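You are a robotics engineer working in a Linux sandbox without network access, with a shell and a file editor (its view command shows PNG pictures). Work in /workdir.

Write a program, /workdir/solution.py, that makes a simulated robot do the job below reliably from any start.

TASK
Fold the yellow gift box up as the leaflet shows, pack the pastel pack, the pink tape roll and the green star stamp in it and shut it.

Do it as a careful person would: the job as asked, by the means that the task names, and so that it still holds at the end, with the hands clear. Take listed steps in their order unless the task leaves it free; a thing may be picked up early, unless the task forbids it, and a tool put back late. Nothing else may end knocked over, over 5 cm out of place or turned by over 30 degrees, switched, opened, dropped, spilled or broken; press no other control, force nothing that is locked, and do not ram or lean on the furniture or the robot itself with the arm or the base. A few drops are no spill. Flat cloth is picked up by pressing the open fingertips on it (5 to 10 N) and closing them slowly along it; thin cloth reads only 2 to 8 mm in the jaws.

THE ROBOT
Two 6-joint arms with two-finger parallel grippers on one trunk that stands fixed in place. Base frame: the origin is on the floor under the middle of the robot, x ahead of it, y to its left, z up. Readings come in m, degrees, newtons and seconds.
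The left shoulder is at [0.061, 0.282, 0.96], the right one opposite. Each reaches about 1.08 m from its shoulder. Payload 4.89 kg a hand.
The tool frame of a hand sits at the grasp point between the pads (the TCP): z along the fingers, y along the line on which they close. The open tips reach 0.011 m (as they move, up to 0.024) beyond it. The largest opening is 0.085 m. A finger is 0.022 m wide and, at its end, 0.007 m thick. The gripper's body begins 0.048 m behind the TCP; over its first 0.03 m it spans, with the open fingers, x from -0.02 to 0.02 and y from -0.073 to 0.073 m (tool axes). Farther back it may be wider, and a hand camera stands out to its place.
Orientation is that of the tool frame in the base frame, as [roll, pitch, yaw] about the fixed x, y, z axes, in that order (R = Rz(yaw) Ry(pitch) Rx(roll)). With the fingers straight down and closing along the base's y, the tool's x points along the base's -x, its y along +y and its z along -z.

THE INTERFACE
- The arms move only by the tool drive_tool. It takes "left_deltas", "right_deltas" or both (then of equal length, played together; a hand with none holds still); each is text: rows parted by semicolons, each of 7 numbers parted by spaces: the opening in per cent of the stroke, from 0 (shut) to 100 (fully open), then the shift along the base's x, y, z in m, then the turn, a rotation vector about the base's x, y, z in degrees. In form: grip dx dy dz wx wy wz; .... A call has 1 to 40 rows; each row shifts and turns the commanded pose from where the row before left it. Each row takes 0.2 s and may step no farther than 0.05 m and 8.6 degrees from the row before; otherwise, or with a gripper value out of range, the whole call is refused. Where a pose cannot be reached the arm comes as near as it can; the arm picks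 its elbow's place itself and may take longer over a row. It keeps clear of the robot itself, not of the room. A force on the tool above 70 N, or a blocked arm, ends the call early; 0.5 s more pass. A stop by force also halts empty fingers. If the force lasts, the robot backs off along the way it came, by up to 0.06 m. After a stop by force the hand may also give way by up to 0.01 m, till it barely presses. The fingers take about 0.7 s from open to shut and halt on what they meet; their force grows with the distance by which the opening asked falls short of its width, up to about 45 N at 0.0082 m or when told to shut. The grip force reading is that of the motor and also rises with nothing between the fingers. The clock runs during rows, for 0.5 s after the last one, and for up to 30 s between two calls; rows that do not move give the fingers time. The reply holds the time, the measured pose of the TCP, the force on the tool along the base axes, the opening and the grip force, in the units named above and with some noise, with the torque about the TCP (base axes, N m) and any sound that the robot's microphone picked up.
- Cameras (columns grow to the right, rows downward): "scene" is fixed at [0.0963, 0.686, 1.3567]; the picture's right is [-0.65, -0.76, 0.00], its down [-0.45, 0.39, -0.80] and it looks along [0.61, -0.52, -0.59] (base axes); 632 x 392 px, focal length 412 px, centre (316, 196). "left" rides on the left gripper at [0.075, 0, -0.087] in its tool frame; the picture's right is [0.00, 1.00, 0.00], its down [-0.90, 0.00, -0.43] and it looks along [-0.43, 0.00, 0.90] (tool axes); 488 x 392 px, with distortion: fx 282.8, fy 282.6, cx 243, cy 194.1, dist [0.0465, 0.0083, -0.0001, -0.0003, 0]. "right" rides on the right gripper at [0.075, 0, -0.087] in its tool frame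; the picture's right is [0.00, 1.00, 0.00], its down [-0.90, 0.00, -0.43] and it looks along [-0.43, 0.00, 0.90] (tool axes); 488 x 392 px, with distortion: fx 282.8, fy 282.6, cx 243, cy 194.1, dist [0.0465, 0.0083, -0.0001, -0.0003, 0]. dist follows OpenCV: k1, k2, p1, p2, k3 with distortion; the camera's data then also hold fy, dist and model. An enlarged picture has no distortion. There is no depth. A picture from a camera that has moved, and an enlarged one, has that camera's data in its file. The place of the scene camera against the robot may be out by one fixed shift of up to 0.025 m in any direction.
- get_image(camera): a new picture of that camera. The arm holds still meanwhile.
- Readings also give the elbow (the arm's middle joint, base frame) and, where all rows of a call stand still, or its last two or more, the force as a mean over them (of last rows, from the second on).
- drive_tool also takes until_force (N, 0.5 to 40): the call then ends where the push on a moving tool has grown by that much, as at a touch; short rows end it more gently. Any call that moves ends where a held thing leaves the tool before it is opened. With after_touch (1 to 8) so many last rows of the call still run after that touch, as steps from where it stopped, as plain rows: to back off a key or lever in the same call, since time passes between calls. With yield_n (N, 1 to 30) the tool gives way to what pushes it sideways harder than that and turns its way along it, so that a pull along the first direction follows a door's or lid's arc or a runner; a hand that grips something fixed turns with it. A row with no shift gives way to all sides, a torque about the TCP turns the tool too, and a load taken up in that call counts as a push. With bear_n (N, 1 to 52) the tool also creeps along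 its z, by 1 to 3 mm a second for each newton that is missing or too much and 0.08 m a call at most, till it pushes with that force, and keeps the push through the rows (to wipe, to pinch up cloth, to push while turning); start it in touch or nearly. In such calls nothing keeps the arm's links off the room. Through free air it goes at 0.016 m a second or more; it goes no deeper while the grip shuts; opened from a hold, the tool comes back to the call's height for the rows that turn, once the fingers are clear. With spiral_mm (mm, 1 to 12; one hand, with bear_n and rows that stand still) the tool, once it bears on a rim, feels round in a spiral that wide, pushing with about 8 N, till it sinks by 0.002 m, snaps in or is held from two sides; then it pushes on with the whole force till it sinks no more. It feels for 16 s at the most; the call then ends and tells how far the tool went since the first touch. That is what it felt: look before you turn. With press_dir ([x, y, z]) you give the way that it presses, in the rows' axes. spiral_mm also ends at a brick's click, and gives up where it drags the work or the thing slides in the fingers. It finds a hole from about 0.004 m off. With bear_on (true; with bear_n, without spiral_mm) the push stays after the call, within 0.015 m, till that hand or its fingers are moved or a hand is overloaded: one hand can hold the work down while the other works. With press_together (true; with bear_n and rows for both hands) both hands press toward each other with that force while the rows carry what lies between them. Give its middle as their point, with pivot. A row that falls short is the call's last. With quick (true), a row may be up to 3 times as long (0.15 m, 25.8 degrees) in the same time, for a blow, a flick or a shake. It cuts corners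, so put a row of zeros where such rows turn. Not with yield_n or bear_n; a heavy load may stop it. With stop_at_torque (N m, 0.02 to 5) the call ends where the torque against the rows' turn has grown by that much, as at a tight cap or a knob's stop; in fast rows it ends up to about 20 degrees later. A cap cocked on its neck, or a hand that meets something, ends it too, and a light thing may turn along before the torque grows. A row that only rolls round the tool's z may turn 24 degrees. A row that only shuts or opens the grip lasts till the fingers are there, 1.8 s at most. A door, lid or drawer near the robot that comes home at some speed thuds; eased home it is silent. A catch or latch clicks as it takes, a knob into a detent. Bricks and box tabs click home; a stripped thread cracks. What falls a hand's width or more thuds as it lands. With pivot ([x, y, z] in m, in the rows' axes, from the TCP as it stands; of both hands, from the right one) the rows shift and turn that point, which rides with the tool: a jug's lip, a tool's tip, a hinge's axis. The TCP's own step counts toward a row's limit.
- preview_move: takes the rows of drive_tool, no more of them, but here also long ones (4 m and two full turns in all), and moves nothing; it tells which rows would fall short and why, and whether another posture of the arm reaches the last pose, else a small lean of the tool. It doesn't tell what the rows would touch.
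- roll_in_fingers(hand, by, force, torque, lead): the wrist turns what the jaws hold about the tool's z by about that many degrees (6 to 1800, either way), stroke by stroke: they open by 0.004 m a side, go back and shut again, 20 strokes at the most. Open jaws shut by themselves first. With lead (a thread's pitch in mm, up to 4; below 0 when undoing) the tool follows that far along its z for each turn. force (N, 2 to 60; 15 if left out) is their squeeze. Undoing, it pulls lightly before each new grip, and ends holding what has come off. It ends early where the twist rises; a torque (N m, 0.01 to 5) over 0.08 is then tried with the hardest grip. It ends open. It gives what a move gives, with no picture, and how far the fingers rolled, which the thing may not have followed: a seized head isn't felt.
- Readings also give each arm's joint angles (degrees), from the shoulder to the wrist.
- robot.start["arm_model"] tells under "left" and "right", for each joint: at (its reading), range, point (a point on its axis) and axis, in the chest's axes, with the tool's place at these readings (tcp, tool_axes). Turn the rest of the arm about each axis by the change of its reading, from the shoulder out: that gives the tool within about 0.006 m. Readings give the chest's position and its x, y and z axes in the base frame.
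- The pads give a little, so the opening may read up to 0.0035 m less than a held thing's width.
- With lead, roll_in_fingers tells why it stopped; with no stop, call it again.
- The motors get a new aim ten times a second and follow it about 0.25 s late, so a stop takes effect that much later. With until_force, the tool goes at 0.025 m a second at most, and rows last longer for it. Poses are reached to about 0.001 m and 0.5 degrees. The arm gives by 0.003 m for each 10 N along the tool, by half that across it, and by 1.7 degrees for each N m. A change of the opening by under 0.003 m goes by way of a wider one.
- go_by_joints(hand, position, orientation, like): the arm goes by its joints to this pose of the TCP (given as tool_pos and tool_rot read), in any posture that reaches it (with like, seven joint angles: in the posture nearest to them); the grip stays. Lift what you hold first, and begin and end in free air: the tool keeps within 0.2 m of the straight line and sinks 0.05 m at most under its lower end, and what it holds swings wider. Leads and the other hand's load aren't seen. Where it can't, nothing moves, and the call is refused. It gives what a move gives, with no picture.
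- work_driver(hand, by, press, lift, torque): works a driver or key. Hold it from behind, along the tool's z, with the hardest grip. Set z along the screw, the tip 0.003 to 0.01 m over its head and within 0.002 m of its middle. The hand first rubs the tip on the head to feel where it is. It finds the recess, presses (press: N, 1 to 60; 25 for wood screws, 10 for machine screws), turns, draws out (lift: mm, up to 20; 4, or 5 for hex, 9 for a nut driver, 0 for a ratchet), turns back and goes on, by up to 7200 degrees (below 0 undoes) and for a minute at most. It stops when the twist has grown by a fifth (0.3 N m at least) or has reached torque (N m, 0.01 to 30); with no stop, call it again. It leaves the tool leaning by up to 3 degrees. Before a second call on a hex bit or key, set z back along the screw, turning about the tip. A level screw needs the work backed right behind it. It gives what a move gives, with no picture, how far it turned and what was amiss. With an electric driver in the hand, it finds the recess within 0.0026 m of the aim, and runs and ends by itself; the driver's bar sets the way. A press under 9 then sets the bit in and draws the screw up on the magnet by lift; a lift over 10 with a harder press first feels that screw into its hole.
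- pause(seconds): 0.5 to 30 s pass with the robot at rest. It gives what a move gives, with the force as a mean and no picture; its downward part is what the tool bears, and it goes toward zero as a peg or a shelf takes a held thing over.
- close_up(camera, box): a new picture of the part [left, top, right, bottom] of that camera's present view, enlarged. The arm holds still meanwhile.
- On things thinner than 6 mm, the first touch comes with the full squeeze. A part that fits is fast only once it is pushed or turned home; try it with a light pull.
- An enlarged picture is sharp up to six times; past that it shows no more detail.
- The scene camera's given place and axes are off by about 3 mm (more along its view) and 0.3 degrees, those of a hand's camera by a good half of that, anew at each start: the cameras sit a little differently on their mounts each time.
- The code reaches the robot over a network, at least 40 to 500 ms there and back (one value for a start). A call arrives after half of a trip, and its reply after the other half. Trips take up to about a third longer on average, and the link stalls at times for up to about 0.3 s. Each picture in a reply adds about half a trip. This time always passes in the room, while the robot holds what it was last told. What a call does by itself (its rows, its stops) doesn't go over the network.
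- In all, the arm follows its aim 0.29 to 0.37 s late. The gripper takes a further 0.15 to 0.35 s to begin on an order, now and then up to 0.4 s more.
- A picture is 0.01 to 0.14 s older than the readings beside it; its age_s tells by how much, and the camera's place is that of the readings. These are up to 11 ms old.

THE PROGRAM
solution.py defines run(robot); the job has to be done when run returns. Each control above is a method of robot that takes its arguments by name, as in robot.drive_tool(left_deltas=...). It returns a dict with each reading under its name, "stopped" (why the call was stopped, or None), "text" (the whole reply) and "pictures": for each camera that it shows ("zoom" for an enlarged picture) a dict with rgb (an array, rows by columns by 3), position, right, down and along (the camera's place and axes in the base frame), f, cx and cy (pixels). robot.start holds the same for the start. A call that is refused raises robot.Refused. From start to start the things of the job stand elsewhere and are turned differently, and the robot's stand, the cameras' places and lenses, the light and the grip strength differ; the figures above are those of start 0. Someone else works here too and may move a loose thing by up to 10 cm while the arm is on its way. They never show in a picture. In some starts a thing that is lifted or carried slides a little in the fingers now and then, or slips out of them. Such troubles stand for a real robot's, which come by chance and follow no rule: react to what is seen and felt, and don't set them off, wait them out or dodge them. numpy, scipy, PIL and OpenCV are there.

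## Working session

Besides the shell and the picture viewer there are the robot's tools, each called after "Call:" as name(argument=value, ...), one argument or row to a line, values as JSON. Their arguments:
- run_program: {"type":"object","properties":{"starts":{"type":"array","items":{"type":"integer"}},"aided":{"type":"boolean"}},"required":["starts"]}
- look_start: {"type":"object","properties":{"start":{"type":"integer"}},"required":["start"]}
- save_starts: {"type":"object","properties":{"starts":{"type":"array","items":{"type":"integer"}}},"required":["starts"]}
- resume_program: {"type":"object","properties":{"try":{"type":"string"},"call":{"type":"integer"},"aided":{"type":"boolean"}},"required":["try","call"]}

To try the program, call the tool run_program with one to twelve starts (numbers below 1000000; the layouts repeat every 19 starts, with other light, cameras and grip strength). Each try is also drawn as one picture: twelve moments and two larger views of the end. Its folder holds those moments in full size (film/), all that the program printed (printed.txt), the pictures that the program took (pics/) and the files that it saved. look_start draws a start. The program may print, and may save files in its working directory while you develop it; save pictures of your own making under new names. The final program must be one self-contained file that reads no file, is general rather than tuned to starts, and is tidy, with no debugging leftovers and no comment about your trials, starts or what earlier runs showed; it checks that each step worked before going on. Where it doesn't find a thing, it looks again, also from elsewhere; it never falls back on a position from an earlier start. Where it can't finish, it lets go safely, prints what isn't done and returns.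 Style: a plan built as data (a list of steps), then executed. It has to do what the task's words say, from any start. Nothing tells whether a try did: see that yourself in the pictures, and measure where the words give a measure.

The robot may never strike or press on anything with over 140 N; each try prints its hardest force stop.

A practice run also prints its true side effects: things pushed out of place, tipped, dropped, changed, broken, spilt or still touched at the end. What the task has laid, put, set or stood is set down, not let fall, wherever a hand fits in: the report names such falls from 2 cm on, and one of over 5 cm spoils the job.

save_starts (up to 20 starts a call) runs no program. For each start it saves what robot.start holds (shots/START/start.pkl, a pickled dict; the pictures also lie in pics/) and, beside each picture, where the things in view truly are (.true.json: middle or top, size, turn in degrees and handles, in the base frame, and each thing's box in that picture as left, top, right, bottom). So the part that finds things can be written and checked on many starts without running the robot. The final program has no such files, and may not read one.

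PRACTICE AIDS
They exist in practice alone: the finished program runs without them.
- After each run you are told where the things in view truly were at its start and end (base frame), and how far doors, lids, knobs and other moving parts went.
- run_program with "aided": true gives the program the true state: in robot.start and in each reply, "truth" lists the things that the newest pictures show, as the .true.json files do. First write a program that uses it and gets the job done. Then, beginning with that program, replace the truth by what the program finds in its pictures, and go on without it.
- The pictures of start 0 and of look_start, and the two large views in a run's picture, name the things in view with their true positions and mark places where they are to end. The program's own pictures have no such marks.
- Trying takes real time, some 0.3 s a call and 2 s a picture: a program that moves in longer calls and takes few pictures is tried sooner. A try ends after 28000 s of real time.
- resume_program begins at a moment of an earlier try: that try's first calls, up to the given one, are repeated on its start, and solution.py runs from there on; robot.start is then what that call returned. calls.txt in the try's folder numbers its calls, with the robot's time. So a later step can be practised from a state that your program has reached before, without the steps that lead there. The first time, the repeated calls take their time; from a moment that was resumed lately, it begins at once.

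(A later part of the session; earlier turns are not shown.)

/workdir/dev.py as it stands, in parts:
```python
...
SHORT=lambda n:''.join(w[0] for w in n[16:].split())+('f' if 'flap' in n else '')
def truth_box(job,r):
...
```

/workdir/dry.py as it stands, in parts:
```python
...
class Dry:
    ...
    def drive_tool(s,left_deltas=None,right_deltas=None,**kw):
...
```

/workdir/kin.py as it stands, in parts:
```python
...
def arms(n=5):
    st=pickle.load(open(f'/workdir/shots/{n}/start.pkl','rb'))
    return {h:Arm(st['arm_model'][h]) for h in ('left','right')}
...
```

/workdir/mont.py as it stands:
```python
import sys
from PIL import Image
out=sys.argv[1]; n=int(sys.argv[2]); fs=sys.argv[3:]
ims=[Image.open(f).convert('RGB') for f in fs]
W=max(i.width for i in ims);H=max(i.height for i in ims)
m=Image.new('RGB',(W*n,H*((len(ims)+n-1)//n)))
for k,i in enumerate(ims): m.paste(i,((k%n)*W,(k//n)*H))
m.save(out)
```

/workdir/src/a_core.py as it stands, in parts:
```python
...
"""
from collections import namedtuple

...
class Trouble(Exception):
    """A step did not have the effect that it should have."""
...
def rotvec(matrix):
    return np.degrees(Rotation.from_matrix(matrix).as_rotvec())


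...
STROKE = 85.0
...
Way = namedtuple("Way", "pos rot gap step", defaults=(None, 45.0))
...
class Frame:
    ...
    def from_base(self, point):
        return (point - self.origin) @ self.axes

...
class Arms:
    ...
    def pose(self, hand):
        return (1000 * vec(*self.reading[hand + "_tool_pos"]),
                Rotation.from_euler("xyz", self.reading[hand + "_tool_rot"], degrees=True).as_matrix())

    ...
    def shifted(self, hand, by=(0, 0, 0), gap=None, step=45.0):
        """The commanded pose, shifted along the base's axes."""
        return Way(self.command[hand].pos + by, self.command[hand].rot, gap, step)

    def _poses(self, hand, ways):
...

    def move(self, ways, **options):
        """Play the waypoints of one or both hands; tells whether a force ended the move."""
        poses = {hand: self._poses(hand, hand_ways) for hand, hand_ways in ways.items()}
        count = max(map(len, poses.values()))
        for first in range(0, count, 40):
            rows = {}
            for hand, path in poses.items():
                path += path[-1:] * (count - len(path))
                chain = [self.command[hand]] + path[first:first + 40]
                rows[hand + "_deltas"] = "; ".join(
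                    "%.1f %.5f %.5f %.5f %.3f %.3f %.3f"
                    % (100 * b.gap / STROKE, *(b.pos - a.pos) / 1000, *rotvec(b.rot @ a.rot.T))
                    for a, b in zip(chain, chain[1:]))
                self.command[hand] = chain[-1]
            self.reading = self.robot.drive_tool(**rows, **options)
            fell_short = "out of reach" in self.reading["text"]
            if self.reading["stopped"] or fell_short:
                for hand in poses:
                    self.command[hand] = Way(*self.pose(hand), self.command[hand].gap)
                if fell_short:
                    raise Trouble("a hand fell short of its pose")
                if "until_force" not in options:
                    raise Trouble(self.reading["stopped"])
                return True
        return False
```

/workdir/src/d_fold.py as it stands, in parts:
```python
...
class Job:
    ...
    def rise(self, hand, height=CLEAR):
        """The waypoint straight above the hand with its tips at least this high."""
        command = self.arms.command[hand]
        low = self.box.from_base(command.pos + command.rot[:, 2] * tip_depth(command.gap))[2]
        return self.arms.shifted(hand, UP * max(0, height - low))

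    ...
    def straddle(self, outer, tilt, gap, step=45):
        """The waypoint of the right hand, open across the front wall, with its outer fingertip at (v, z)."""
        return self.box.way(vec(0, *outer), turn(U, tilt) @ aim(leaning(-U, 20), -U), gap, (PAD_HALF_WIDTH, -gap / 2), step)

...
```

```bash
cd /workdir && cat src/d_fold.py && cat dev.py && cat b.py && cat dry.py
```

```text
# ---------------------------------------------------------------- folding

CARD = 2.7
AXIS = CARD / 2
SHOULDERS = {"left": vec(60, 420, 0), "right": vec(60, -420, 0)}
UPRIGHT = aim(-UP, -U)
CLEAR = 110
GIVE = vec(0.3, 0.3, 0.48)
TIP_CORNERS = [vec(a * x, b * y, -back) for a in (-1, 1) for b in (-1, 1) for x, y, back in (
    (PAD_HALF_WIDTH, PAD_THICK, 0), (PAD_HALF_WIDTH, PAD_THICK, 24), (8, FINGER_THICK, 7), (8, FINGER_THICK, 24))]


class Job:
    def __init__(self, robot):
        self.robot, self.arms = robot, Arms(robot)
        self.box = None

    def move(self, options=None, **ways):
        return self.arms.move(ways, **(options or {}))

    def rise(self, hand, height=CLEAR):
        """The waypoint straight above the hand with its tips at least this high."""
        command = self.arms.command[hand]
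        low = self.box.from_base(command.pos + command.rot[:, 2] * tip_depth(command.gap))[2]
        return self.arms.shifted(hand, UP * max(0, height - low))

    def park(self, hand):
        side = 1 if hand == "left" else -1
        return [self.rise(hand), self.box.way((-100, 260 * side, 200), UPRIGHT)]

    def homeward(self, hand, point):
        """The level direction from a point of the box to this arm's shoulder, in the box frame."""
        way = self.box.from_base(SHOULDERS[hand]) - vec(*point, 0)
        return unit(vec(*way[:2], 0))

    def felt(self, hand):
        return self.arms.force(hand) @ self.box.axes

    def nudge(self, hand, by):
        """Shift the hand along the box's axes and let it settle."""
        self.move(**{hand: [self.arms.shifted(hand, self.box.axes @ by, step=6)] * 3})

    def hold(self, hand, point, toward, against=0 * U, lean=30, force=40, **other):
        """Press the card to the table with the shut fingers, braced against a coming push."""
        rot = aim(leaning(toward, lean), np.cross(UP, toward) * (1 if hand == "right" or toward @ V > 0.9 else -1))
        spot = (0, -PAD_THICK * np.sign(rot[2, 1]))
        at = lambda z, step, aside=0: self.box.way(vec(*point, z) + aside, rot, spot=spot, step=step)
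        aside = self.homeward(hand, point) * 0.085 * force - against * GIVE
        self.move(**{hand: [self.rise(hand), at(CLEAR, 45), at(14, 45), at(0, 5)] + [at(CARD - force * GIVE[2], 6, aside)] * 3}, **other)
        self.firm(hand, UP * force + against)

    def firm(self, hand, force):
        """Make the table push on the holding hand with this force."""
        for _ in range(3):
            missing = force - self.felt(hand)
            if not np.linalg.norm(missing) > 5:
                break
            self.nudge(hand, -missing * GIVE)

    def crank(self, hand, hinge, out, length, rot, spot, force=14, to=40, dwell=0, shorten=0):
        """Lift a flat flap: the fingertip presses on its edge and carries it round by friction.

        It ends on the table again, just outside the edge, which the crease now keeps in the air.
        """
        at = lambda radius, z, step: self.box.way(hinge + out * radius + UP * z, rot, spot=spot, step=step)
        radius = length - force * GIVE[0] - 2
        self.move(**{hand: [self.rise(hand), at(length + 7, CLEAR, 45), at(length + 7, 10, 45), at(length + 7, -2.5, 5),
                            at(length + 7, -2.5, 5)] + [at(radius, -2.5, 4)] * 3})
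        for _ in range(4):
            missing = force - self.felt(hand) @ out
            if not missing > 1.5:
                break
            radius -= missing * GIVE[0] + 1
            self.move(**{hand: [at(radius, -2.5, 4)] * 3})
        moved = (self.box.from_base(self.arms.tip(hand, spot)) - hinge) @ out - length
        self.box = Frame(self.box.to_base(out * moved), self.box.yaw)
        radius -= moved
        arc = lambda radius, angle: at(radius * cos(angle), AXIS + radius * sin(angle), 45)
        self.move(**{hand: [arc(radius - shorten * angle / to, angle) for angle in [*sweep(0, to, 300 / length), *[to] * int(2 + dwell / 0.2)]]})
        self.peek('top', hand)
        self.move(**{hand: [arc(length + 8, to + 2), arc(length + 14, to / 2), at(length + 8, 2, 45)]})

    def over(self, hinge, out, length, rot, spot, peak, start=11, margin=9):
        """Take a flap whose edge is off the table up and over to `peak` degrees."""
        ways = []
        for angle in [start, *sweep(start, peak, 400 / length)]:
            along, outside = out * cos(angle) + UP * sin(angle), out * sin(angle) - UP * cos(angle)
            point = hinge + UP * AXIS + outside * AXIS
            if angle < 90:
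                point = point + along * length - UP * margin - out * np.interp(angle, (35, 80), (6, 0))
            else:
                point = point + along * (length - margin)
            ways.append(self.box.way(point, rot, spot=spot, step=45 if ways else 5))
        return ways

    def dwell(self, hand, seconds):
        return [self.arms.shifted(hand)] * int(seconds / 0.2)

    def fold_flap(self, hand, hinge, out, length, peak, aside=0, dwell=6, **cranking):
        """Raise a flat flap and bend it over so far that it stays upright."""
        rot = aim(-UP, -U if abs(out @ U) > 0.5 else out)
        spot = (-PAD_HALF_WIDTH * np.sign(out @ rot[:, 0]), 0)
        self.crank(hand, hinge, out, length, rot, spot, **cranking)
        self.peek('cranked', hand)
        hinge = hinge + aside
        self.move(**{hand: [self.box.way(hinge + out * (length + 8) + UP * 2, rot, spot=spot)] + self.over(hinge, out, length, rot, spot, peak)})
        self.robot.pause(seconds=dwell)
        self.peek('peak', hand)
        back = self.over(hinge, out, length, rot, spot, peak * 0.5, start=peak)[1:]
        self.move(**{hand: back + [back[-1]._replace(pos=back[-1].pos + self.box.axes @ out * 8)]})
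        self.move(**{hand: [self.rise(hand)]})
        self.peek('done', hand)

    def near_side(self):
        self.hold("right", (15, -45), self.box.axes.T @ vec(-0.5, -0.87, 0), U * 7, left=[self.rise("left"), self.box.way((-170, 60, CLEAR), UPRIGHT)])
        self.fold_flap("left", vec(-101.5, 25, 0), -U, 51, 158, V * 45)

    def shift_box(self, hand, grip, rot, thick, target):
        """Pinch a standing wall at `grip` and slide the box to the frame `target`."""
        self.move(**{hand: [self.rise(hand), self.box.way(grip + UP * 80, rot, 40), self.box.way(grip, rot, 40, step=25)]})
        self.move(**{hand: [self.arms.shifted(hand, gap=0)]})
        away = Frame(self.box.origin + self.box.axes @ V * 25, self.box.yaw)
        self.move(**{hand: [away.way(grip, rot, 0, step=15), target.way(grip, rot, 0, step=15)]})
        self.box = target
        self.move(**{hand: [self.arms.shifted(hand, gap=30)]})

    def draw_near(self):
        x, y, z = self.box.origin
        self.home = self.box
        self.move(right=[self.rise("right"), self.box.way((-40, -120, CLEAR), self.box.axes.T @ self.arms.command["right"].rot)])
        target = Frame((min(x - 45, 715), max(y + 40, 180), z), 0)
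        self.shift_box("left", vec(-102, 30, 22), aim(-UP, V), CARD, target)
        self.move(left=[self.rise("left")])
        self.locate()

    def far_side(self):
        self.move(left=[self.rise("left"), self.box.way((170, 60, CLEAR), UPRIGHT)])
        self.hold("right", (-20, -45), self.homeward("right", (-20, -45)), U * -7)
        self.fold_flap("left", vec(101.5, 0, 0), U, 51, 158, V * 65)

    def fold_ear(self, hand, side, end, rot, peak):
        """Swing an ear in round its upright crease. side: -1 near, 1 far; end: -1 front, 1 back."""
        hinge, ways = vec(102.5 * side, 93.5 * end, 0), []
        for angle in [-52, *sweep(-52, peak, 14)]:
            along = V * end * cos(angle) - U * side * sin(angle)
            outside = U * side * cos(angle) + V * end * sin(angle)
            ways.append(self.against(hinge + along * 38 + UP * np.interp(angle, (-20, 90, 130), (16, 30, 20)), outside, rot))
        above = lambda way: way._replace(pos=way.pos + UP * 60)
        self.move(**{hand: [self.rise(hand, 82), above(ways[0])] + ways + ways[-1:] * 18})
        self.peek('ear peak', hand)
        self.move(**{hand: ways[-2:-8:-1] + [above(ways[-7])]})
        self.peek('ear', hand)

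    def back_ears(self):
        self.firm("right", UP * 18)
        for side in (1, -1):
            self.fold_ear("left", side, 1, UPRIGHT, 148)

    def front_ears(self):
        self.move(right=[self.rise("right"), self.box.way((-60, -160, CLEAR), aim(leaning(-U, 20), -U))], left=[self.rise("left")])
        self.hold("left", (0, 65), V, force=18)
        for side in (-1, 1):
            toward = self.homeward("right", (100 * side, -100))
            rot = aim(leaning(toward, 25 if side > 0 else 10), toward)
            self.fold_ear("right", side, -1, rot, 142)
            at = lambda u, z, step=45: self.against(vec(u * side, -60, z), U * side, rot, step)
            self.move(right=[self.rise("right", 80), at(118, 80), at(118, 38), at(99, 38, 5), at(99, 38), at(99, 38), at(112, 38, 5), at(112, 80)])
            self.peek('pushed', 'right')

    def front_wall(self):
        self.firm("left", UP * 38 - V * 7)
        self.crank("right", vec(0, -147.5, 0), -V, 56.5, aim(-UP, -V), (-PAD_HALF_WIDTH, 0), to=45, dwell=1)
        self.peek('cranked', 'right')

    def against(self, point, outside, rot, step=45):
        """The waypoint at which the shut fingers, with their end over `point`, touch a panel's outer face."""
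        reach = max(-(rot @ corner) @ outside for corner in TIP_CORNERS)
        return self.box.way(point + outside * (AXIS + reach), rot, step=step)

    def crease_top(self):
        rot = aim(leaning(-U, 20), -U)
        ways = []
        for v, z, step in ((-226, 4, 45), (-208, 4, 6), (-202, 16, 6), (-190, 36, 8), (-165, 64, 12), (-140, 80, 12), (-118, 86, 12)):
            ways.append(self.box.way(vec(0, v, z), rot, step=step))
        self.move(right=ways)
        self.peek('upright', 'right')
        ways = []
        for angle in sweep(0, 112, 8):
            wall = np.interp(angle, (30, 80), (93, 87))
            along, outside = UP * cos(angle) + V * sin(angle), UP * sin(angle) - V * cos(angle)
            hinge = vec(0, -96.5 - 51 * cos(wall), AXIS + 51 * sin(wall) + np.interp(angle, (90, 112), (0, 2.5)))
            ways.append(self.against(hinge + along * 42, outside, turn(U, min(angle / 4, 15)) @ rot))
        self.move(right=ways)
        self.robot.pause(seconds=4)
        self.peek('creased', 'right')
        self.move(right=[self.arms.shifted("right", self.box.axes @ vec(0, -30, 45), step=15), self.arms.shifted("right", self.box.axes @ vec(0, -80, 70))])
        self.peek('free', 'right')

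    def straddle(self, outer, tilt, gap, step=45):
        """The waypoint of the right hand, open across the front wall, with its outer fingertip at (v, z)."""
        return self.box.way(vec(0, *outer), turn(U, tilt) @ aim(leaning(-U, 20), -U), gap, (PAD_HALF_WIDTH, -gap / 2), step)

    def roll_over(self):
        wall = -98.5
        self.move(right=[self.straddle((-185, 100), 50, 85)] * 3 + [self.straddle((-145, 45), 50, 85, 20), self.straddle((-135, 36), 50, 85, 10), self.straddle((wall, 45), 50, 85, 8)])
        self.peek('up', 'right')
        for z, tilt, gap in ((45, 50, 46), (44, 30, 46), (38, 12, 46), (26, 8, 42), (22, 4, 32), (19, 0, 20)):
            self.move(right=[self.straddle((wall, z), tilt, gap, 4)] * 2)
            self.peek('roll', 'right')

    def pinch(self):
        self.move(right=[self.straddle((-98.2, 18), 0, 10)._replace(gap=0)] * 4)
        self.peek('pinched', 'right')
        self.move(right=[self.arms.shifted("right", gap=30)] * 3)
        self.move(right=[self.rise("right")])
        self.peek('free', 'right')


import time, json
np.set_printoptions(precision=1, suppress=True, linewidth=170)
class Spy:
    def __init__(s, robot): s.r=robot; s.start=robot.start; s.Refused=robot.Refused; s.job=None; s.n=0; s.t0=time.time(); s.quiet=False
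    def __getattr__(s, name):
        def call(**kw):
            r=getattr(s.r,name)(**kw); s.n+=1
            if name=='drive_tool' and s.job.box is not None and not s.quiet:
                big=any(np.linalg.norm(r[h+'_contact_force'])>1.8 for h in HANDS if h+'_deltas' in kw)
                a=s.job.arms; a.reading=r; b=s.job.box; out=' #%d t%.0f'%(s.n,r['t'])
                for h in HANDS:
                    if h+'_deltas' in kw or np.linalg.norm(a.force(h))>60:
                        out+=' %s%s F%s e%s w%.1f'%(h[0],b.from_base(a.tip(h)),a.force(h)@b.axes,(a.pose(h)[0]-a.command[h].pos)@b.axes,a.opening(h))
                extra=[l[:200] if 'as much as was asked' not in l else 'TOUCH' for l in r['text'].split('\n') if not l.startswith(('left_','right_','t:','chest','left joints','right joints'))]
                if big or extra: print(' '.join(out.split()).replace('[ ','['),*extra)
            return r
        return call
SEEN={}
SHORT=lambda n:''.join(w[0] for w in n[16:].split())+('f' if 'flap' in n else '')
def truth_box(job,r):
    T={t['name']:t for t in r.get('truth') or []}
    b=T.get('yellow gift box')
    if not b: return None,T
    c=np.array(b['centre'])*1e3; yaw=b['yaw']
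    ax=[(t['axis'],np.array(t['pivot'])*1e3) for n,t in T.items() if n.endswith('box back wall') or n.endswith('box front wall')]
    if len(ax)==2:
        d=ax[0][1]-ax[1][1]; y2=(np.degrees(np.arctan2(-d[0],d[1]))+90)%180-90; yaw=np.clip(y2,yaw-.5,yaw+.5)
    return Frame((c[0],c[1],740),yaw),T
def peek(job,say='',cam='left',zoom=None):
    if getattr(job.robot,'dry',0): return
    r=job.robot.close_up(camera=cam,box=zoom) if zoom else job.robot.get_image(camera=cam)
    f,T=truth_box(job,r)
    print('  >',say,'' if f is None else 'off%s yaw%+.1f tilt%d'%(job.box.from_base(f.origin)[:2],f.yaw-job.box.yaw,T['yellow gift box']['tilt']),' '.join('%s=%.0f'%(SHORT(n),t['now']) for n,t in sorted(T.items()) if 'now' in t and abs(t['now']-SEEN.get(n,0))>1.5 and not SEEN.update({n:t['now']})))
    return r
def locate(job):
    if getattr(job.robot,'dry',0): return
    for cam in ('left','right','scene'):
        f,T=truth_box(job,job.robot.get_image(camera=cam))
        if f: break
    print('  locate',f.origin[:2],round(f.yaw,1),'' if job.box is None else job.box.from_base(f.origin)[:2]); job.box=f
_felt=Job.felt; _crank=Job.crank
def dry_felt(job,hand): return vec(np.nan,np.nan,np.nan) if getattr(job.robot,'dry',0) else _felt(job,hand)
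Job.felt=dry_felt
Job.peek=peek; Job.locate=locate
def state(job):
    return json.dumps(dict(cmd={h:[np.round(c.pos,2).tolist(),np.round(rotvec(c.rot),3).tolist(),round(c.gap,1)] for h,c in job.arms.command.items()},
        frames={k:[np.round(v.origin,1).tolist(),round(v.yaw,2)] for k,v in vars(job).items() if isinstance(v,Frame)}))
def devrun(robot,steps,st=None,n0=0):
    spy=Spy(robot); job=Job(spy); spy.job=job; spy.n=n0; spy.dry=getattr(robot,'is_dry',0) is True; spy.quiet=spy.dry
    if st:
        for h,(p,r,g) in st['cmd'].items(): job.arms.command[h]=Way(np.array(p),Rotation.from_rotvec(np.radians(r)).as_matrix(),g)
        for k,(o,y) in st['frames'].items(): setattr(job,k,Frame(o,y))
    else: job.box=truth_box(job,robot.start)[0]
    S={}
    for s in steps:
        name=s if isinstance(s,str) else s.__name__
        S[name]=dict(n=spy.n,**json.loads(state(job)))
        if spy.dry: robot.stage=name
        else: print('== %s #%d rt%.0f'%(name,spy.n,time.time()-spy.t0)); json.dump(S,open('states.json','w'))
        try: getattr(job,s)() if isinstance(s,str) else s(job)
        except Trouble as e: print('TROUBLE',e); break
    S['END']=dict(n=spy.n,**json.loads(state(job)))
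    if not spy.dry: json.dump(S,open('states.json','w'))
"""b.py step1,step2 [run_no:stage] [extra.py] -> solution.py"""
import sys,glob,json,py_compile
src=''.join(open(f).read() for f in sorted(glob.glob('src/*.py')))+open('dev.py').read()
st,n0=None,0
for a in sys.argv[2:]:
    if a.endswith('.py'): src+='\n'+open(a).read()
    else:
        r,k=a.split(':'); d=glob.glob('runs/%03d_*'%int(r))[0]; st=json.load(open(glob.glob(d+'/**/states.json',recursive=True)[0]))[k]; n0=st['n']; print('resume',d[5:],n0)
steps=', '.join(s[1:] if s[0]=='@' else repr(s) for s in sys.argv[1].split(','))
open('solution.py','w').write(src+f'\nSTEPS=[{steps}]\ndef run(robot): devrun(robot,STEPS,{st},{n0})\n'); py_compile.compile('solution.py',doraise=True)
import sys,pickle,json,numpy as np,importlib.util
from scipy.spatial.transform import Rotation as Rot
from kin import *
class Dry:
    is_dry=True
    class Refused(Exception): pass
    def __init__(s,n,box=None):
        s.start=pickle.load(open(f'shots/{n}/start.pkl','rb')); s.A=arms(n); s.q={h:s.A[h].at.copy() for h in s.A}
        T={t['name']:t for c in ('scene','left','right') for t in json.load(open(f'shots/{n}/pics/000_{c}.true.json'))['things']}
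        if box: T={k:v for k,v in T.items() if 'pivot' not in v}; T['yellow gift box'].update(centre=[box[0]/1e3,box[1]/1e3,.741],yaw=box[2])
        s.start['truth']=list(T.values()); s.p={h:s.A[h].fk(s.q[h])[:2] for h in s.A}; s.g={h:100 for h in s.A}; s.t=0; s.stat={}; s.stage=''
    def pause(s,seconds): s.stat[s.stage]['t']+=seconds
    def drive_tool(s,left_deltas=None,right_deltas=None,**kw):
        rows={h:[np.array(r.split(),float) for r in d.split(';')] for h,d in (('left',left_deltas),('right',right_deltas)) if d}
        st=s.stat.setdefault(s.stage,dict(gap=999,el=999,w2=999,fail=0,t=0))
        for k in range(len(list(rows.values())[0])):
            for h in rows:
                r=rows[h][k]; assert np.linalg.norm(r[1:4])<=.05; p,R=s.p[h]; s.p[h]=(p+r[1:4]*1e3,Rot.from_rotvec(np.radians(r[4:])).as_matrix()@R); s.g[h]=r[0]
                s.q[h],ok=s.A[h].ik(*s.p[h],s.q[h],40)
                if not ok: st['fail']+=1; st['why']=(h,np.round(s.q[h]).tolist())
                st['el']=min(st['el'],s.q[h][2]); st['w2']=min(st['w2'],abs(s.q[h][4]),170-abs(s.q[h][4]))
            g,w=gap(*[capsules(s.A[h],s.q[h],s.g[h]) for h in s.A],True)
            if g<st['gap']: st['gap']=g; st['pair']=tuple(map(int,w))
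            st['t']+=.2
        st['t']+=1.2
        r=dict(s.start,stopped=None,text='')
        for h in s.A:
            r[h+'_tool_pos']=s.p[h][0]/1e3; r[h+'_tool_rot']=Rot.from_matrix(s.p[h][1]).as_euler('xyz',degrees=True); r[h+'_gripper_width']=s.g[h]*.00085
            r[h+'_joint angles']=np.insert(s.q[h],2,0)
        return r
if __name__=='__main__':
    sp=importlib.util.spec_from_file_location('sol','solution.py'); m=importlib.util.module_from_spec(sp); sp.loader.exec_module(m)
    cases=[(int(a),None) for a in sys.argv[1:]] or [(n,None) for n in (0,1,5,7,8,9,12,16)]+[(1,(835,290,-15)),(8,(835,50,20)),(8,(680,50,25))]
    R={}
    for n,b in cases:
        d=Dry(n,b); m.devrun(d,m.STEPS)
        for k,v in d.stat.items(): R.setdefault(k,[]).append(v)
    print(' '*14,*['%-8s'%(n if not b else 'x') for n,b in cases])
    for k,vs in R.items():
        w=min(vs,key=lambda v:v['gap'])
        print('%-14s'%k,*['%3.0f/%-3.0f%s'%(v['gap'],v['el'],'!' if v['fail'] else ' ') for v in vs],w.get('pair'),'w2 %.0f t %.0f'%(min(v['w2'] for v in vs),vs[0]['t']),*[v['why'] for v in vs if v['fail']][:1])
```

```bash
cd /workdir && cat runs/021_start5/printed.txt | tail -70; ls runs/021_start5 runs/021_start5/pics | head -80; cat last.sh; cat kin.py | head -80
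```

```text
== near_side #0 rt0
#1 t7 l[-169.9 59.9 110.3] F[-0.1 0.6 0.2] e[0.1 -0.1 0.3] w0.0 r[17.7 -40.1 3.4] F[5.6 3.7 26.9] e[4.1 1.9 16.3] w0.0
#2 t9 r[17.6 -40. 3.3] F[2.3 -1.5 37.5] e[4.4 0.8 22.5] w0.0
#3 t10 r[17.6 -40.1 3.3] F[5.4 -1.2 39.1] e[5.8 1.1 23.7] w0.0
#4 t14 l[-163.2 24.7 0. ] F[-17.2 -1.6 11.1] e[-5.6 -0.3 2.5] w0.0
#5 t17 l[-154.4 24.8 29.7] F[-17.5 -1.2 5.9] e[-6.8 -0.2 -0.6] w0.0
  > top off[-0.3  0. ] yaw-0.3 tilt0 ls=36
  > cranked off[-0.3  0. ] yaw-0.3 tilt0 ls=14
#9 t26 l[-77.6 70.1 24.4] F[-17.3 0. 18.2] e[-3.3 0.1 6.1] w0.0
  > peak off[-0.3  0. ] yaw-0.3 tilt0 lbe=-59 lfe=-59 ls=155
  > done off[-0.3  0. ] yaw-0.3 tilt0 lbe=-32 lfe=-32 ls=91
== draw_near #14 rt64
  locate [636. 225.] -0.3 [0.7 0. ]
== far_side #21 rt85
#23 t61 r[-15.9 -40.8 3.4] F[-3.8 1.7 30.1] e[0.2 2.2 16.4] w0.0
#24 t63 r[-15.8 -40.8 3.3] F[-10.7 -3.8 40.7] e[-0.7 1.7 21. ] w0.0
#25 t64 r[-15.8 -40.8 3.3] F[-7.5 0.9 38.6] e[0.3 2.7 20.6] w0.0
#26 t69 l[163.2 0.6 -0.1] F[19.3 -0.4 2.6] e[5.4 0.5 2.4] w0.0
#27 t72 l[151.5 0.4 33.1] F[11.6 1.1 4.4] e[4.2 0.4 2.8] w0.0
  > top off[ 0.3 -0. ] yaw+0.3 tilt0 rs=41
  > cranked off[ 0.3 -0. ] yaw+0.3 tilt0 rs=16
#31 t81 l[79.6 65.1 25.7] F[9. 0.2 16.5] e[5.2 0. 7.4] w0.0
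  > peak off[ 0.3 -0. ] yaw+0.3 tilt0 rbe=-51 rfe=-51 rs=152
  > done off[ 0.3 -0. ] yaw+0.3 tilt0 rbe=-25 rfe=-25 rs=89
== back_ears #36 rt148
#37 t95 r[-15.2 -40.8 3.6] F[2.7 4. 21.7] e[2.6 2.5 11.3] w0.0
#38 t97 r[-15.3 -40.9 3.6] F[1.6 1.2 18. ] e[1.8 1.3 9.6] w0.0
  > ear peak off[ 0.3 -0. ] yaw+0.3 tilt0 rbe=148 rs=86
  > ear off[ 0.3 -0. ] yaw+0.3 tilt0 rbe=85 rs=84
  > ear peak off[ 0.3 -0. ] yaw+0.3 tilt0 lbe=145 ls=87
  > ear off[ 0.3 -0. ] yaw+0.3 tilt0 lbe=84 ls=85
== front_ears #47 rt186
#49 t132 l[1.4 58.4 3.4] F[1.7 -3.9 19.1] e[2.7 -1.1 6. ] w0.0
#51 t143 r[-68.8 -73.1 19.2] F[1.4 -0.9 0.9] e[-1.3 -0.3 -0.8] w0.0
  > ear peak off[-0.7 -0. ] yaw+0.3 tilt0 lfe=142
  > ear off[-0.7 -0. ] yaw+0.3 tilt0 lfe=82
  > pushed off[-0.7 -0. ] yaw+0.3 tilt0 ls=91
  > ear peak off[-0.7 -0. ] yaw+0.3 tilt0 rfe=140 rs=88
  > ear off[-0.7 -0. ] yaw+0.3 tilt0 rfe=82 rs=85
  > pushed off[-0.7 -0. ] yaw+0.3 tilt0 rs=90
== front_wall #63 rt245
#64 t171 l[1. 59.2 3.2] F[-5. -7.2 41.9] e[2.1 -1.4 14.8] w0.0
#65 t173 l[1.1 59.3 3.3] F[-0.5 -6.6 36.4] e[3.5 -1.2 13. ] w0.0
#66 t178 r[-0.7 -213.7 0. ] F[-0.4 -12.3 8.1] e[-0.7 -4.7 2.5] w0.0
#67 t179 r[-0.5 -213.5 -0.1] F[-2.9 -14.7 8. ] e[-0.5 -5.9 2.4] w0.0
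#68 t184 r[-1. -198.4 38.8] F[0.2 -9.6 5.4] e[-1.1 -4.1 1.9] w0.0
  > top off[-0.7  1.5] yaw+0.3 tilt0 iw=16 wt=30
  > cranked off[-0.7  1.5] yaw+0.3 tilt0 iw=3 wt=12
== crease_top #71 rt274
#72 t194 r[-2.2 -118.7 88.1] F[0.7 -2.3 2. ] e[-2.2 -0.6 2. ] w0.0
  > upright off[-0.7  1.5] yaw+0.3 tilt0 fw=55 iw=13 lfe=85 ls=87 rfe=85 rs=86 wt=44
#74 t198 r[-2.8 -55.8 50.5] F[-0.4 0.8 4.2] e[-2.8 1.3 3.8] w0.0
  > creased off[-0.7  1.5] yaw+0.3 tilt0 fw=90 lfe=92 ls=89 rfe=93 rs=89 wt=91
  > free off[-0.7  1.5] yaw+0.3 tilt0 fw=50 iw=5 lfe=87 rfe=87 wt=52
== roll_over #78 rt306
#79 t211 r[8.6 -74.3 80.1] F[1.6 -3.6 0.9] e[-1.7 -0.3 0.1] w85.0
  > up off[-0.7  1.5] yaw+0.3 tilt0 fw=85 lfe=89 rfe=89
#81 t214 r[8.8 -86.7 64.6] F[-0.4 -1.8 0.8] e[-1.5 -0. -0.4] w46.5
  > roll off[0.3 2.5] yaw+0.6 tilt0 
  > roll off[0.3 2.5] yaw+0.6 tilt0 iw=6 wt=69
#85 t219 r[9. -76.4 47.7] F[0.2 -1. 2.5] e[-1.3 0.4 1.2] w46.5
  > roll off[0.3 2.5] yaw+0.6 tilt0 fw=89 iw=10 rfe=91 wt=88
#87 t222 r[8.3 -77.7 35.4] F[0.6 1. 5.6] e[-2. 0.4 2.6] w42.6
  > roll off[0.3 2.5] yaw+0.6 tilt0 iw=22 wt=98
#89 t224 r[8.5 -80.6 29.7] F[-0.4 1. 3.1] e[-1.8 2. 2.7] w32.7 stopped in row 3 (right hand): the held thing left the tool; the commanded pose is now the measured one
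TROUBLE stopped in row 3 (right hand): the held thing left the tool; the commanded pose is now the measured one
runs/021_start5:
calls.txt
film
film.png
pics
printed.txt
solution.py
states.json

runs/021_start5/pics:
000_left.json
000_left.png
000_right.json
000_right.png
000_scene.json
000_scene.png
008_left.json
008_left.png
011_left.json
011_left.png
016_left.json
016_left.png
020_left.json
020_left.png
029_left.json
029_left.png
039_left.json
039_left.png
042_left.json
042_left.png
047_left.json
047_left.png
051_left.json
051_left.png
056_left.json
056_left.png
058_left.json
058_left.png
062_left.json
062_left.png
064_left.json
064_left.png
071_right.json
071_right.png
073_right.json
073_right.png
076_right.json
076_right.png
080_right.json
080_right.png
082_right.json
082_right.png
085_right.json
085_right.png
092_right.json
092_right.png
094_right.json
094_right.png
097_right.json
097_right.png
100_right.json
100_right.png
103_right.json
103_right.png
105_right.json
105_right.png
107_right.json
107_right.png
109_right.json
109_right.png
112_right.json
112_right.png
114_right.json
114_right.png
#!/bin/bash
d=$(ls -d /workdir/runs/* | tail -1); echo $d $(date +%T); cat $d/printed.txt; ls $d/pics/ | grep png | tr '\n' ' '
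import numpy as np, pickle
from scipy.spatial.transform import Rotation as Rot
class Arm:
    def __init__(s, m, chest=(0,0,960)):
        k=[0,1,3,4,5,6]
        s.at=np.array(m['at'])[k]; s.lim=np.array(m['range'])[k]
        s.pt=np.array(m['point'])[k]*1e3+chest; s.ax=np.array(m['axis'])[k]; s.ax/=np.linalg.norm(s.ax,axis=1)[:,None]
        s.tcp=np.array(m['tcp'])*1e3+chest; s.R0=np.array(m['tool_axes']).T
    def fk(s,q):
        R=np.eye(3);t=np.zeros(3);P=[];A=[]
        Rs=Rot.from_rotvec(s.ax*np.radians(q-s.at)[:,None]).as_matrix()
        for i in range(6):
            P.append(R@s.pt[i]+t);A.append(R@s.ax[i])
            t=t+R@(s.pt[i]-Rs[i]@s.pt[i]);R=R@Rs[i]
        return R@s.tcp+t,R@s.R0,np.array(P),np.array(A)
    def ik(s,p,R,q,n=30):
        q=np.array(q,float)
        for _ in range(n):
            p0,R0,P,A=s.fk(q)
            e=np.r_[(p-p0)/300,Rot.from_matrix(R@R0.T).as_rotvec()]
            if np.linalg.norm(e)<3e-4: return q,True
            J=np.vstack([np.cross(A,p0-P).T/300,A.T])
            d=np.degrees(np.linalg.solve(J.T@J+1e-3*np.eye(6),J.T@e))
            d*=min(1,15/np.abs(d).max())
            q=np.clip(q+d,s.lim[:,0],s.lim[:,1])
        return q,False
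def arms(n=5):
    st=pickle.load(open(f'/workdir/shots/{n}/start.pkl','rb'))
    return {h:Arm(st['arm_model'][h]) for h in ('left','right')}
if __name__=='__main__':
    np.set_printoptions(precision=1,suppress=True)
    A=arms()
    print(A['right'].fk(np.array([40,45,83.5,128.4,90.2,-49.9]))[:3])
    print(A['left'].fk(np.array([-2.3,35.6,101.5,137.2,89.9,-2.4]))[:3])
    from lib import aim
    for h in A:
      for tilt,zz in (('vert',(0,0,-1)),('out30',(.5,0,-.87)),('in20',(-.34,0,-.94))):
        out=[]
        for y in (-100,0,100,200,300,400,500):
            q=A[h].at;best=0
            for x in range(500,1200,10):
                q,ok=A[h].ik(np.array([x,y,764.]),aim(zz,(-1,0,0)),q,60)
                if ok and q[2]>15: best=x
                elif best: break
            out.append(best)
        print(h,tilt,out)

def capsules(arm,q,g=0):
    p,R,P,A=arm.fk(q); z=R[:,2]
    u=lambda v:v/np.linalg.norm(v)
    w3=P[5]-100*z; a=u(P[4]-P[3]); b=u(w3-P[4]); T=lambda *v:p+R@np.array(v,float)
    up=P[2]+131*a
    C=[(P[1],up,50),(up+0*a,P[2]+20*a,55),(P[2],P[3],38),(P[3]-20*a,P[3]+120*a,40),(P[4]-10*b,P[4]+110*b,40),(w3-20*z,T(0,0,-105),40),
       (T(78,0,-98),T(40,0,-115),20),(T(-45,0,-90),T(-45,0,-110),18),(T(0,-45,-70),T(0,45,-70),22)]
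    w=g*.425
    for sg in (-1,1):
        C+=[(T(0,sg*(45+g*.15),-65),T(0,sg*(15+w),-25-g*.12),16),(T(0,sg*(3+w),-20),T(0,sg*(3+w),14-g*.13),11)]
    return C
def segdist(A0,A1,B0,B1):
    d1=A1-A0;d2=B1-B0;r=A0-B0
    a=(d1*d1).sum(-1);e=(d2*d2).sum(-1);f=(d2*r).sum(-1);c=(d1*r).sum(-1);b=(d1*d2).sum(-1)
    s=np.clip((b*f-c*e)/np.maximum(a*e-b*b,1e-9),0,1);t=np.clip((b*s+f)/e,0,1);s=np.clip((b*t-c)/a,0,1)
    return np.linalg.norm(A0+d1*s[...,None]-B0-d2*t[...,None],axis=-1)
def gap(C,D,full=False):
    f=lambda C,i:np.array([c[i] for c in C],float)
    d=segdist(f(C,0)[:,None],f(C,1)[:,None],f(D,0)[None],f(D,1)[None])-f(C,2)[:,None]-f(D,2)[None]
    return (d.min(),np.unravel_index(d.argmin(),d.shape)) if full else d.min()
```

View /workdir/start0/pics/000_scene.png

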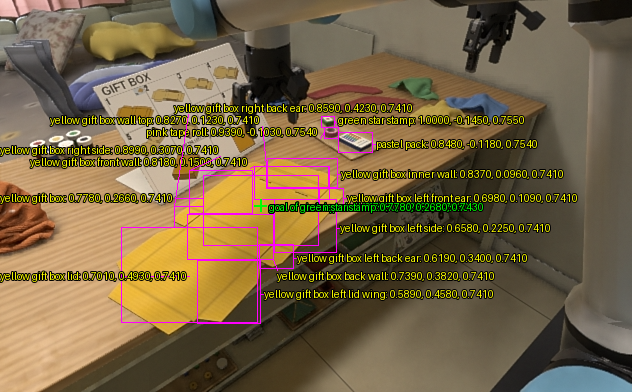

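```bash
cd /workdir && python3 - <<'E'
s=open('src/a_core.py').read()
a=s.index('    def move(self, ways, **options):')
s=s[:a]+'''    def _rows(self, hand, poses):
        chain = [self.command[hand], *poses]
        self.command[hand] = chain[-1]
        return "; ".join("%.1f %.5f %.5f %.5f %.3f %.3f %.3f"
                         % (100 * b.gap / STROKE, *(b.pos - a.pos) / 1000, *rotvec(b.rot @ a.rot.T))
                         for a, b in zip(chain, chain[1:]))

    def move(self, ways, carrying=False, **options):
        """Play the waypoints of one or both hands; tells whether a touch or a lost load ended the move."""
        while any(ways.values()):
            poses = {hand: self._poses(hand, hand_ways) for hand, hand_ways in ways.items() if hand_ways}
            done = min(40, max(map(len, poses.values())))
            rows = {hand + "_deltas": self._rows(hand, (path + path[-1:] * done)[:done]) for hand, path in poses.items()}
            self.reading = self.robot.drive_tool(**rows, **options)
            stopped, fell_short = self.reading["stopped"], "out of reach" in self.reading["text"]
            if stopped or fell_short:
                for hand in poses:
                    self.command[hand] = Way(*self.pose(hand), self.command[hand].gap)
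                if fell_short:
                    raise Trouble("a hand fell short of its pose")
                let_go = "left the tool" in stopped
                if (carrying and let_go) or ("until_force" in options and not let_go):
                    return True
                if not let_go:
                    raise Trouble(stopped)
                row = re.search(r"row (\\d+)", self.reading["text"])
                done = int(row.group(1)) - 1 if row else done - 1
            ways = {hand: path[done:] for hand, path in poses.items()}
        return False
'''
s=s.replace("from collections import namedtuple","import re\nfrom collections import namedtuple")
open('src/a_core.py','w').write(s)
E
python3 b.py roll_over,pinch 21:roll_over
```

```text
resume 021_start5 78
```

Call:
resume_program(
  try="021_start5",
  call=78,
  aided=true,
)

```text
start 5: the program ran to its end; ended at 228 s after 19 calls; force stops 0; side effects: gift box is still touched; picture: runs/022_start5/film.png
truly, at the start (base frame, m): yellow gift box middle [0.68, 0.185, 0.741], turned 0.0 degrees; pastel pack middle [0.695, -0.135, 0.754], turned 87.0 degrees; yellow gift box inside top [0.68, 0.187, 0.743], turned 0.0 degrees; pink tape roll middle [0.787, -0.13, 0.754], turned 81.0 degrees; green star stamp middle [0.843, -0.177, 0.755], turned 69.0 degrees; yellow gift box left side middle [0.553, 0.186, 0.741], turned to 0.0 degrees (shut 90.0, open 0.0); yellow gift box left back ear middle [0.553, 0.307, 0.741], turned to 0.0 degrees (shut 90.0, open 0.0); yellow gift box back wall middle [0.68, 0.308, 0.741], turned to -0.0 degrees (shut 90.0, open 0.0); wooden board middle [0.759, -0.145, 0.745], turned 81.0 degrees; yellow gift box left front ear middle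 [0.553, 0.063, 0.741], turned to -0.0 degrees (shut 90.0, open 0.0); yellow gift box front wall middle [0.68, 0.063, 0.741], turned to -0.0 degrees (shut 90.0, open 0.0); yellow gift box left lid wing middle [0.563, 0.428, 0.741], turned to 0.0 degrees (shut 90.0, open 0.0); yellow gift box lid middle [0.68, 0.425, 0.741], turned to 0.0 degrees (shut 90.0, open 0.0); yellow gift box right side middle [0.807, 0.185, 0.741], turned to 0.0 degrees (shut 90.0, open 0.0); yellow gift box right back ear middle [0.807, 0.307, 0.741], turned to 0.0 degrees (shut 90.0, open 0.0); yellow gift box wall top middle [0.68, 0.034, 0.741], turned to -0.0 degrees (shut 90.0, open 0.0)
truly, at the end (base frame, m): yellow gift box middle [0.637, 0.227, 0.741], turned 1.0 degrees; pastel pack middle [0.695, -0.135, 0.754], turned 87.0 degrees; yellow gift box inside top [0.637, 0.229, 0.743], turned 1.0 degrees; pink tape roll middle [0.787, -0.13, 0.754], turned 81.0 degrees; green star stamp middle [0.843, -0.177, 0.755], turned 69.0 degrees; yellow gift box back wall middle [0.636, 0.35, 0.742], turned to 0.4 degrees (shut 90.0, open 0.0); yellow gift box inner wall middle [0.638, 0.121, 0.803], turned to 35.6 degrees (shut 90.0, open 0.0); yellow gift box right back ear middle [0.709, 0.324, 0.767], turned to 84.3 degrees (shut 90.0, open 0.0); yellow gift box left back ear middle [0.563, 0.323, 0.767], turned to 84.0 degrees (shut 90.0, open 0.0); yellow gift box wall top middle [0.638, 0.1, 0.785], turned to 56.5 degrees (shut 90.0, open 0.0); yellow gift box front wall middle [0.638, 0.115, 0.762], turned to 51.5 degrees (shut 90.0, open 0.0); yellow gift box right side middle [0.738, 0.228, 0.767], turned to 89.9 degrees (shut 90.0, open 0.0); yellow gift box left side middle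 [0.535, 0.227, 0.767], turned to 90.0 degrees (shut 90.0, open 0.0); yellow gift box left front ear middle [0.565, 0.132, 0.767], turned to 87.3 degrees (shut 90.0, open 0.0); yellow gift box right front ear middle [0.71, 0.133, 0.767], turned to 87.2 degrees (shut 90.0, open 0.0); yellow gift box lid middle [0.635, 0.467, 0.742], turned to -0.4 degrees (shut 90.0, open 0.0)
truly, parts that move: yellow gift box left side turns from 90 (shut) to 0 (open) degrees: 0 at the start, 0 to 154.8 on the way, 90 at the end; yellow gift box left back ear turns from 90 (shut) to 0 (open) degrees: 0 at the start, -58.7 to 144.9 on the way, 84 at the end; yellow gift box back wall turns from 90 (shut) to 0 (open) degrees: -0 at the start, -0.2 to 0.4 on the way, 0.4 at the end; yellow gift box left front ear turns from 90 (shut) to 0 (open) degrees: -0 at the start, -58.7 to 142.1 on the way, 87.3 at the end; yellow gift box front wall turns from 90 (shut) to 0 (open) degrees: -0 at the start, -0 to 90.6 on the way, 51.5 at the end; yellow gift box left lid wing turns from 90 (shut) to 0 (open) degrees: 0 at the start, 0 to 0 on the way, 0 at the end; yellow gift box lid turns from 90 (shut) to 0 (open) degrees: 0 at the start, -0.4 to 0.1 on the way, -0.4 at the end; yellow gift box right side turns from 90 (shut) to 0 (open) degrees: 0 at the start, 0 to 153.3 on the way, 89.9 at the end
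== roll_over #78 rt0
#79 t206 r[8.6 -74.2 79.8] F[0.5 -2.9 -2.1] e[-1.8 -0.1 -0.1] w85.0
  > up off[0.3 0.5] yaw+0.3 tilt0 fw=86 iw=10 lbe=84 lfe=89 ls=88 rbe=84 rfe=89 rs=88 wt=47
#81 t209 r[8.8 -85.8 65.4] F[-0.1 -2. 0.7] e[-1.5 0.9 0.3] w46.5
  > roll off[1.3 2.5] yaw+0.9 tilt0 
#83 t211 r[8.6 -80.5 59.2] F[1.1 -1.1 2. ] e[-1.8 -0.1 0.3] w46.5
  > roll off[1.3 2.5] yaw+0.9 tilt0 iw=12 wt=64
#85 t214 r[8.7 -76.5 48.2] F[-0.2 0.8 3.4] e[-1.6 0.2 1.6] w46.5
  > roll off[1.3 2.5] yaw+0.9 tilt0 fw=90 iw=16 rfe=91 wt=81
#87 t216 r[8.8 -77.6 35. ] F[1. -0.7 5.3] e[-1.5 0.6 2.2] w42.8
  > roll off[1.3 2.5] yaw+0.9 tilt0 iw=22 ls=90 rs=90 wt=97
#89 t218 r[8.6 -81.6 29.3] F[-0.1 2.3 4.7] e[-1.7 1.1 2.3] w33.0
  > roll off[1.3 1.5] yaw+0.9 tilt0 iw=40 rfe=90
#91 t220 r[8.3 -86.1 24.7] F[2.7 5.7 2.8] e[-2.1 2.2 1.8] w21.5
  > roll off[1.3 1.5] yaw+0.9 tilt0 iw=61
== pinch #92 rt47
#93 t223 r[7.9 -87.3 24.9] F[3.5 13.7 3.5] e[-2.5 5.5 2.9] w20.3
  > pinched off[1.3 1.5] yaw+0.9 tilt0 iw=66 wt=94
#95 t226 r[7.4 -87.1 25.4] F[0.6 2.4 1.9] e[-2.9 5.6 2.9] w30.2
  > free off[1.3 0.5] yaw+0.9 tilt0 fw=52 iw=36 lfe=87 rfe=87 wt=56
```

```bash
cd /workdir && ls runs/022_start5/pics/*.png | tail -12; cat runs/022_start5/calls.txt | tail -22 | cut -c1-200; python3 mont.py tmp/m.png 3 $(ls runs/022_start5/pics/*right.png | tail -6)
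```

```text
runs/022_start5/pics/104_right.png
runs/022_start5/pics/106_right.png
runs/022_start5/pics/108_right.png
runs/022_start5/pics/110_right.png
runs/022_start5/pics/113_right.png
runs/022_start5/pics/115_right.png
runs/022_start5/pics/117_right.png
runs/022_start5/pics/119_right.png
runs/022_start5/pics/121_right.png
runs/022_start5/pics/125_right.png
76 198.9 s get_image
77 201.2 s drive_tool
78 201.4 s get_image
79 206.1 s drive_tool
80 206.5 s get_image
81 209.0 s drive_tool
82 209.4 s get_image
83 211.3 s drive_tool
84 211.7 s get_image
85 213.8 s drive_tool
86 214.2 s get_image
87 216.3 s drive_tool
88 216.7 s get_image
89 218.4 s drive_tool
90 218.7 s get_image
91 220.5 s drive_tool
92 220.9 s get_image
93 222.9 s drive_tool
94 223.2 s get_image
95 226.2 s drive_tool
96 227.6 s drive_tool
97 227.9 s get_image
```

View /workdir/tmp/m.png

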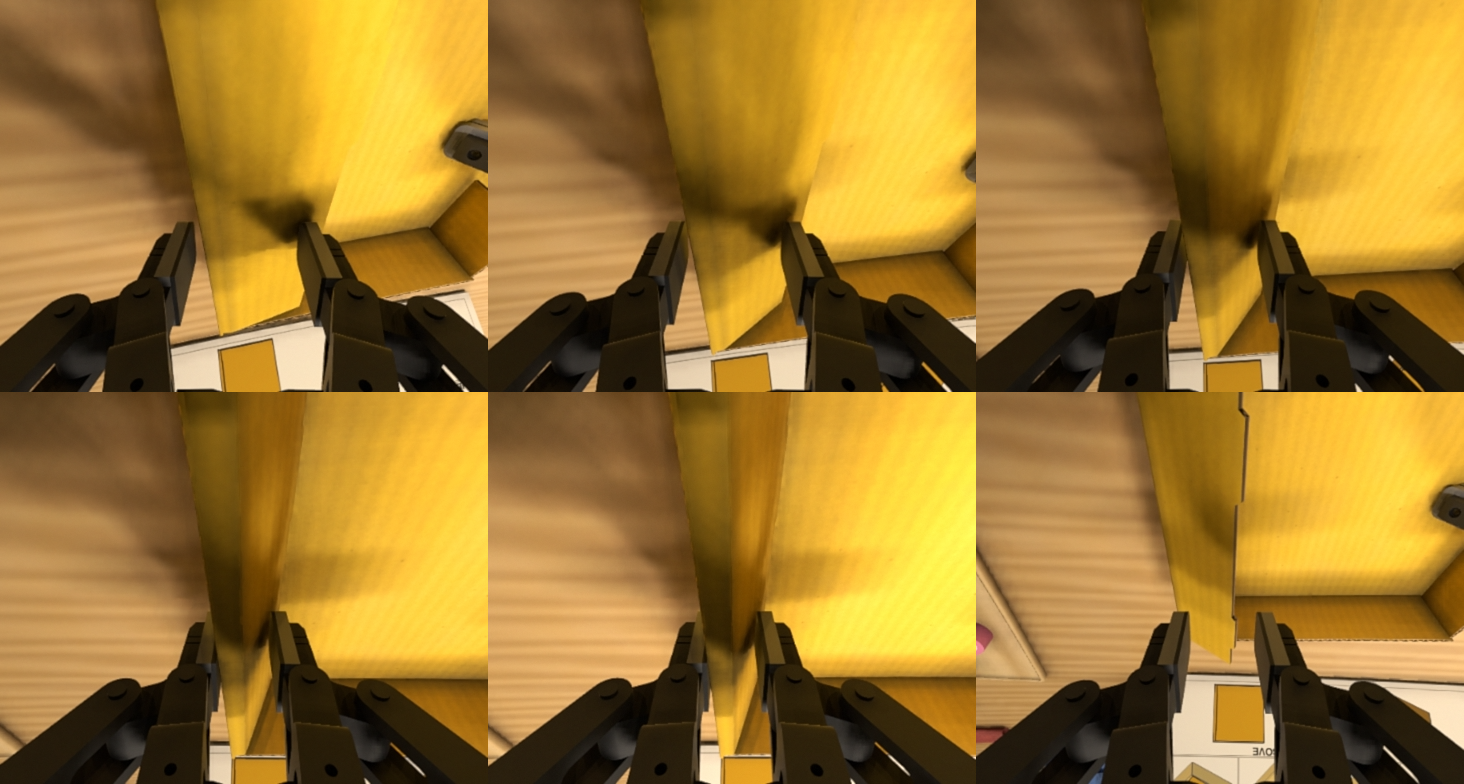

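```bash
cd /workdir && cat >> dev.py <<'E'
def fine(job,say='',names=('fw','wt','iw','lfe','rfe'),cam='right'):
    r=job.robot.get_image(camera=cam); f,T=truth_box(job,r); A={SHORT(n):t['now'] for n,t in T.items() if 'now' in t}
    print('  >>',say,'' if f is None else 'off%s z%.1f'%(job.box.from_base(f.origin)[:2],T['yellow gift box']['centre'][2]*1e3),' '.join('%s=%.1f'%(n,A[n]) for n in names if n in A),'gf %.0f'%r[cam+'_gripper_force'])
E
cat > ex/x.py <<'E'
def x(s):
    wall=-98.5
    s.move(right=[s.straddle((-185, 100), 50, 85)] * 3 + [s.straddle((-145, 45), 50, 85, 20), s.straddle((-135, 36), 50, 85, 10), s.straddle((wall, 45), 50, 85, 8)])
    s.move(right=[s.straddle((wall, z), tilt, gap, 4) for z, tilt, gap in ((45, 50, 46), (44, 30, 46), (38, 12, 46), (26, 8, 42), (18, 0, 36), (12, -6, 32)) for _ in (0,1)])
    fine(s,'pre')
    for z,tilt,gap in ((12,-4,27),(12,0,23),(12,4,19),(12,8,15),(12,8,11),(12,4,7),(12,0,3)):
        s.move(right=[s.straddle((wall, z), tilt, max(gap,10), 4)._replace(gap=gap)]*2)
        fine(s,'%s'%((z,tilt,gap),))
    s.move(right=[s.arms.shifted("right", gap=30)] * 3)
    s.move(right=[s.rise("right")])
    fine(s,'free')
E
python3 b.py @x 21:roll_over ex/x.py
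```

```text
resume 021_start5 78
```

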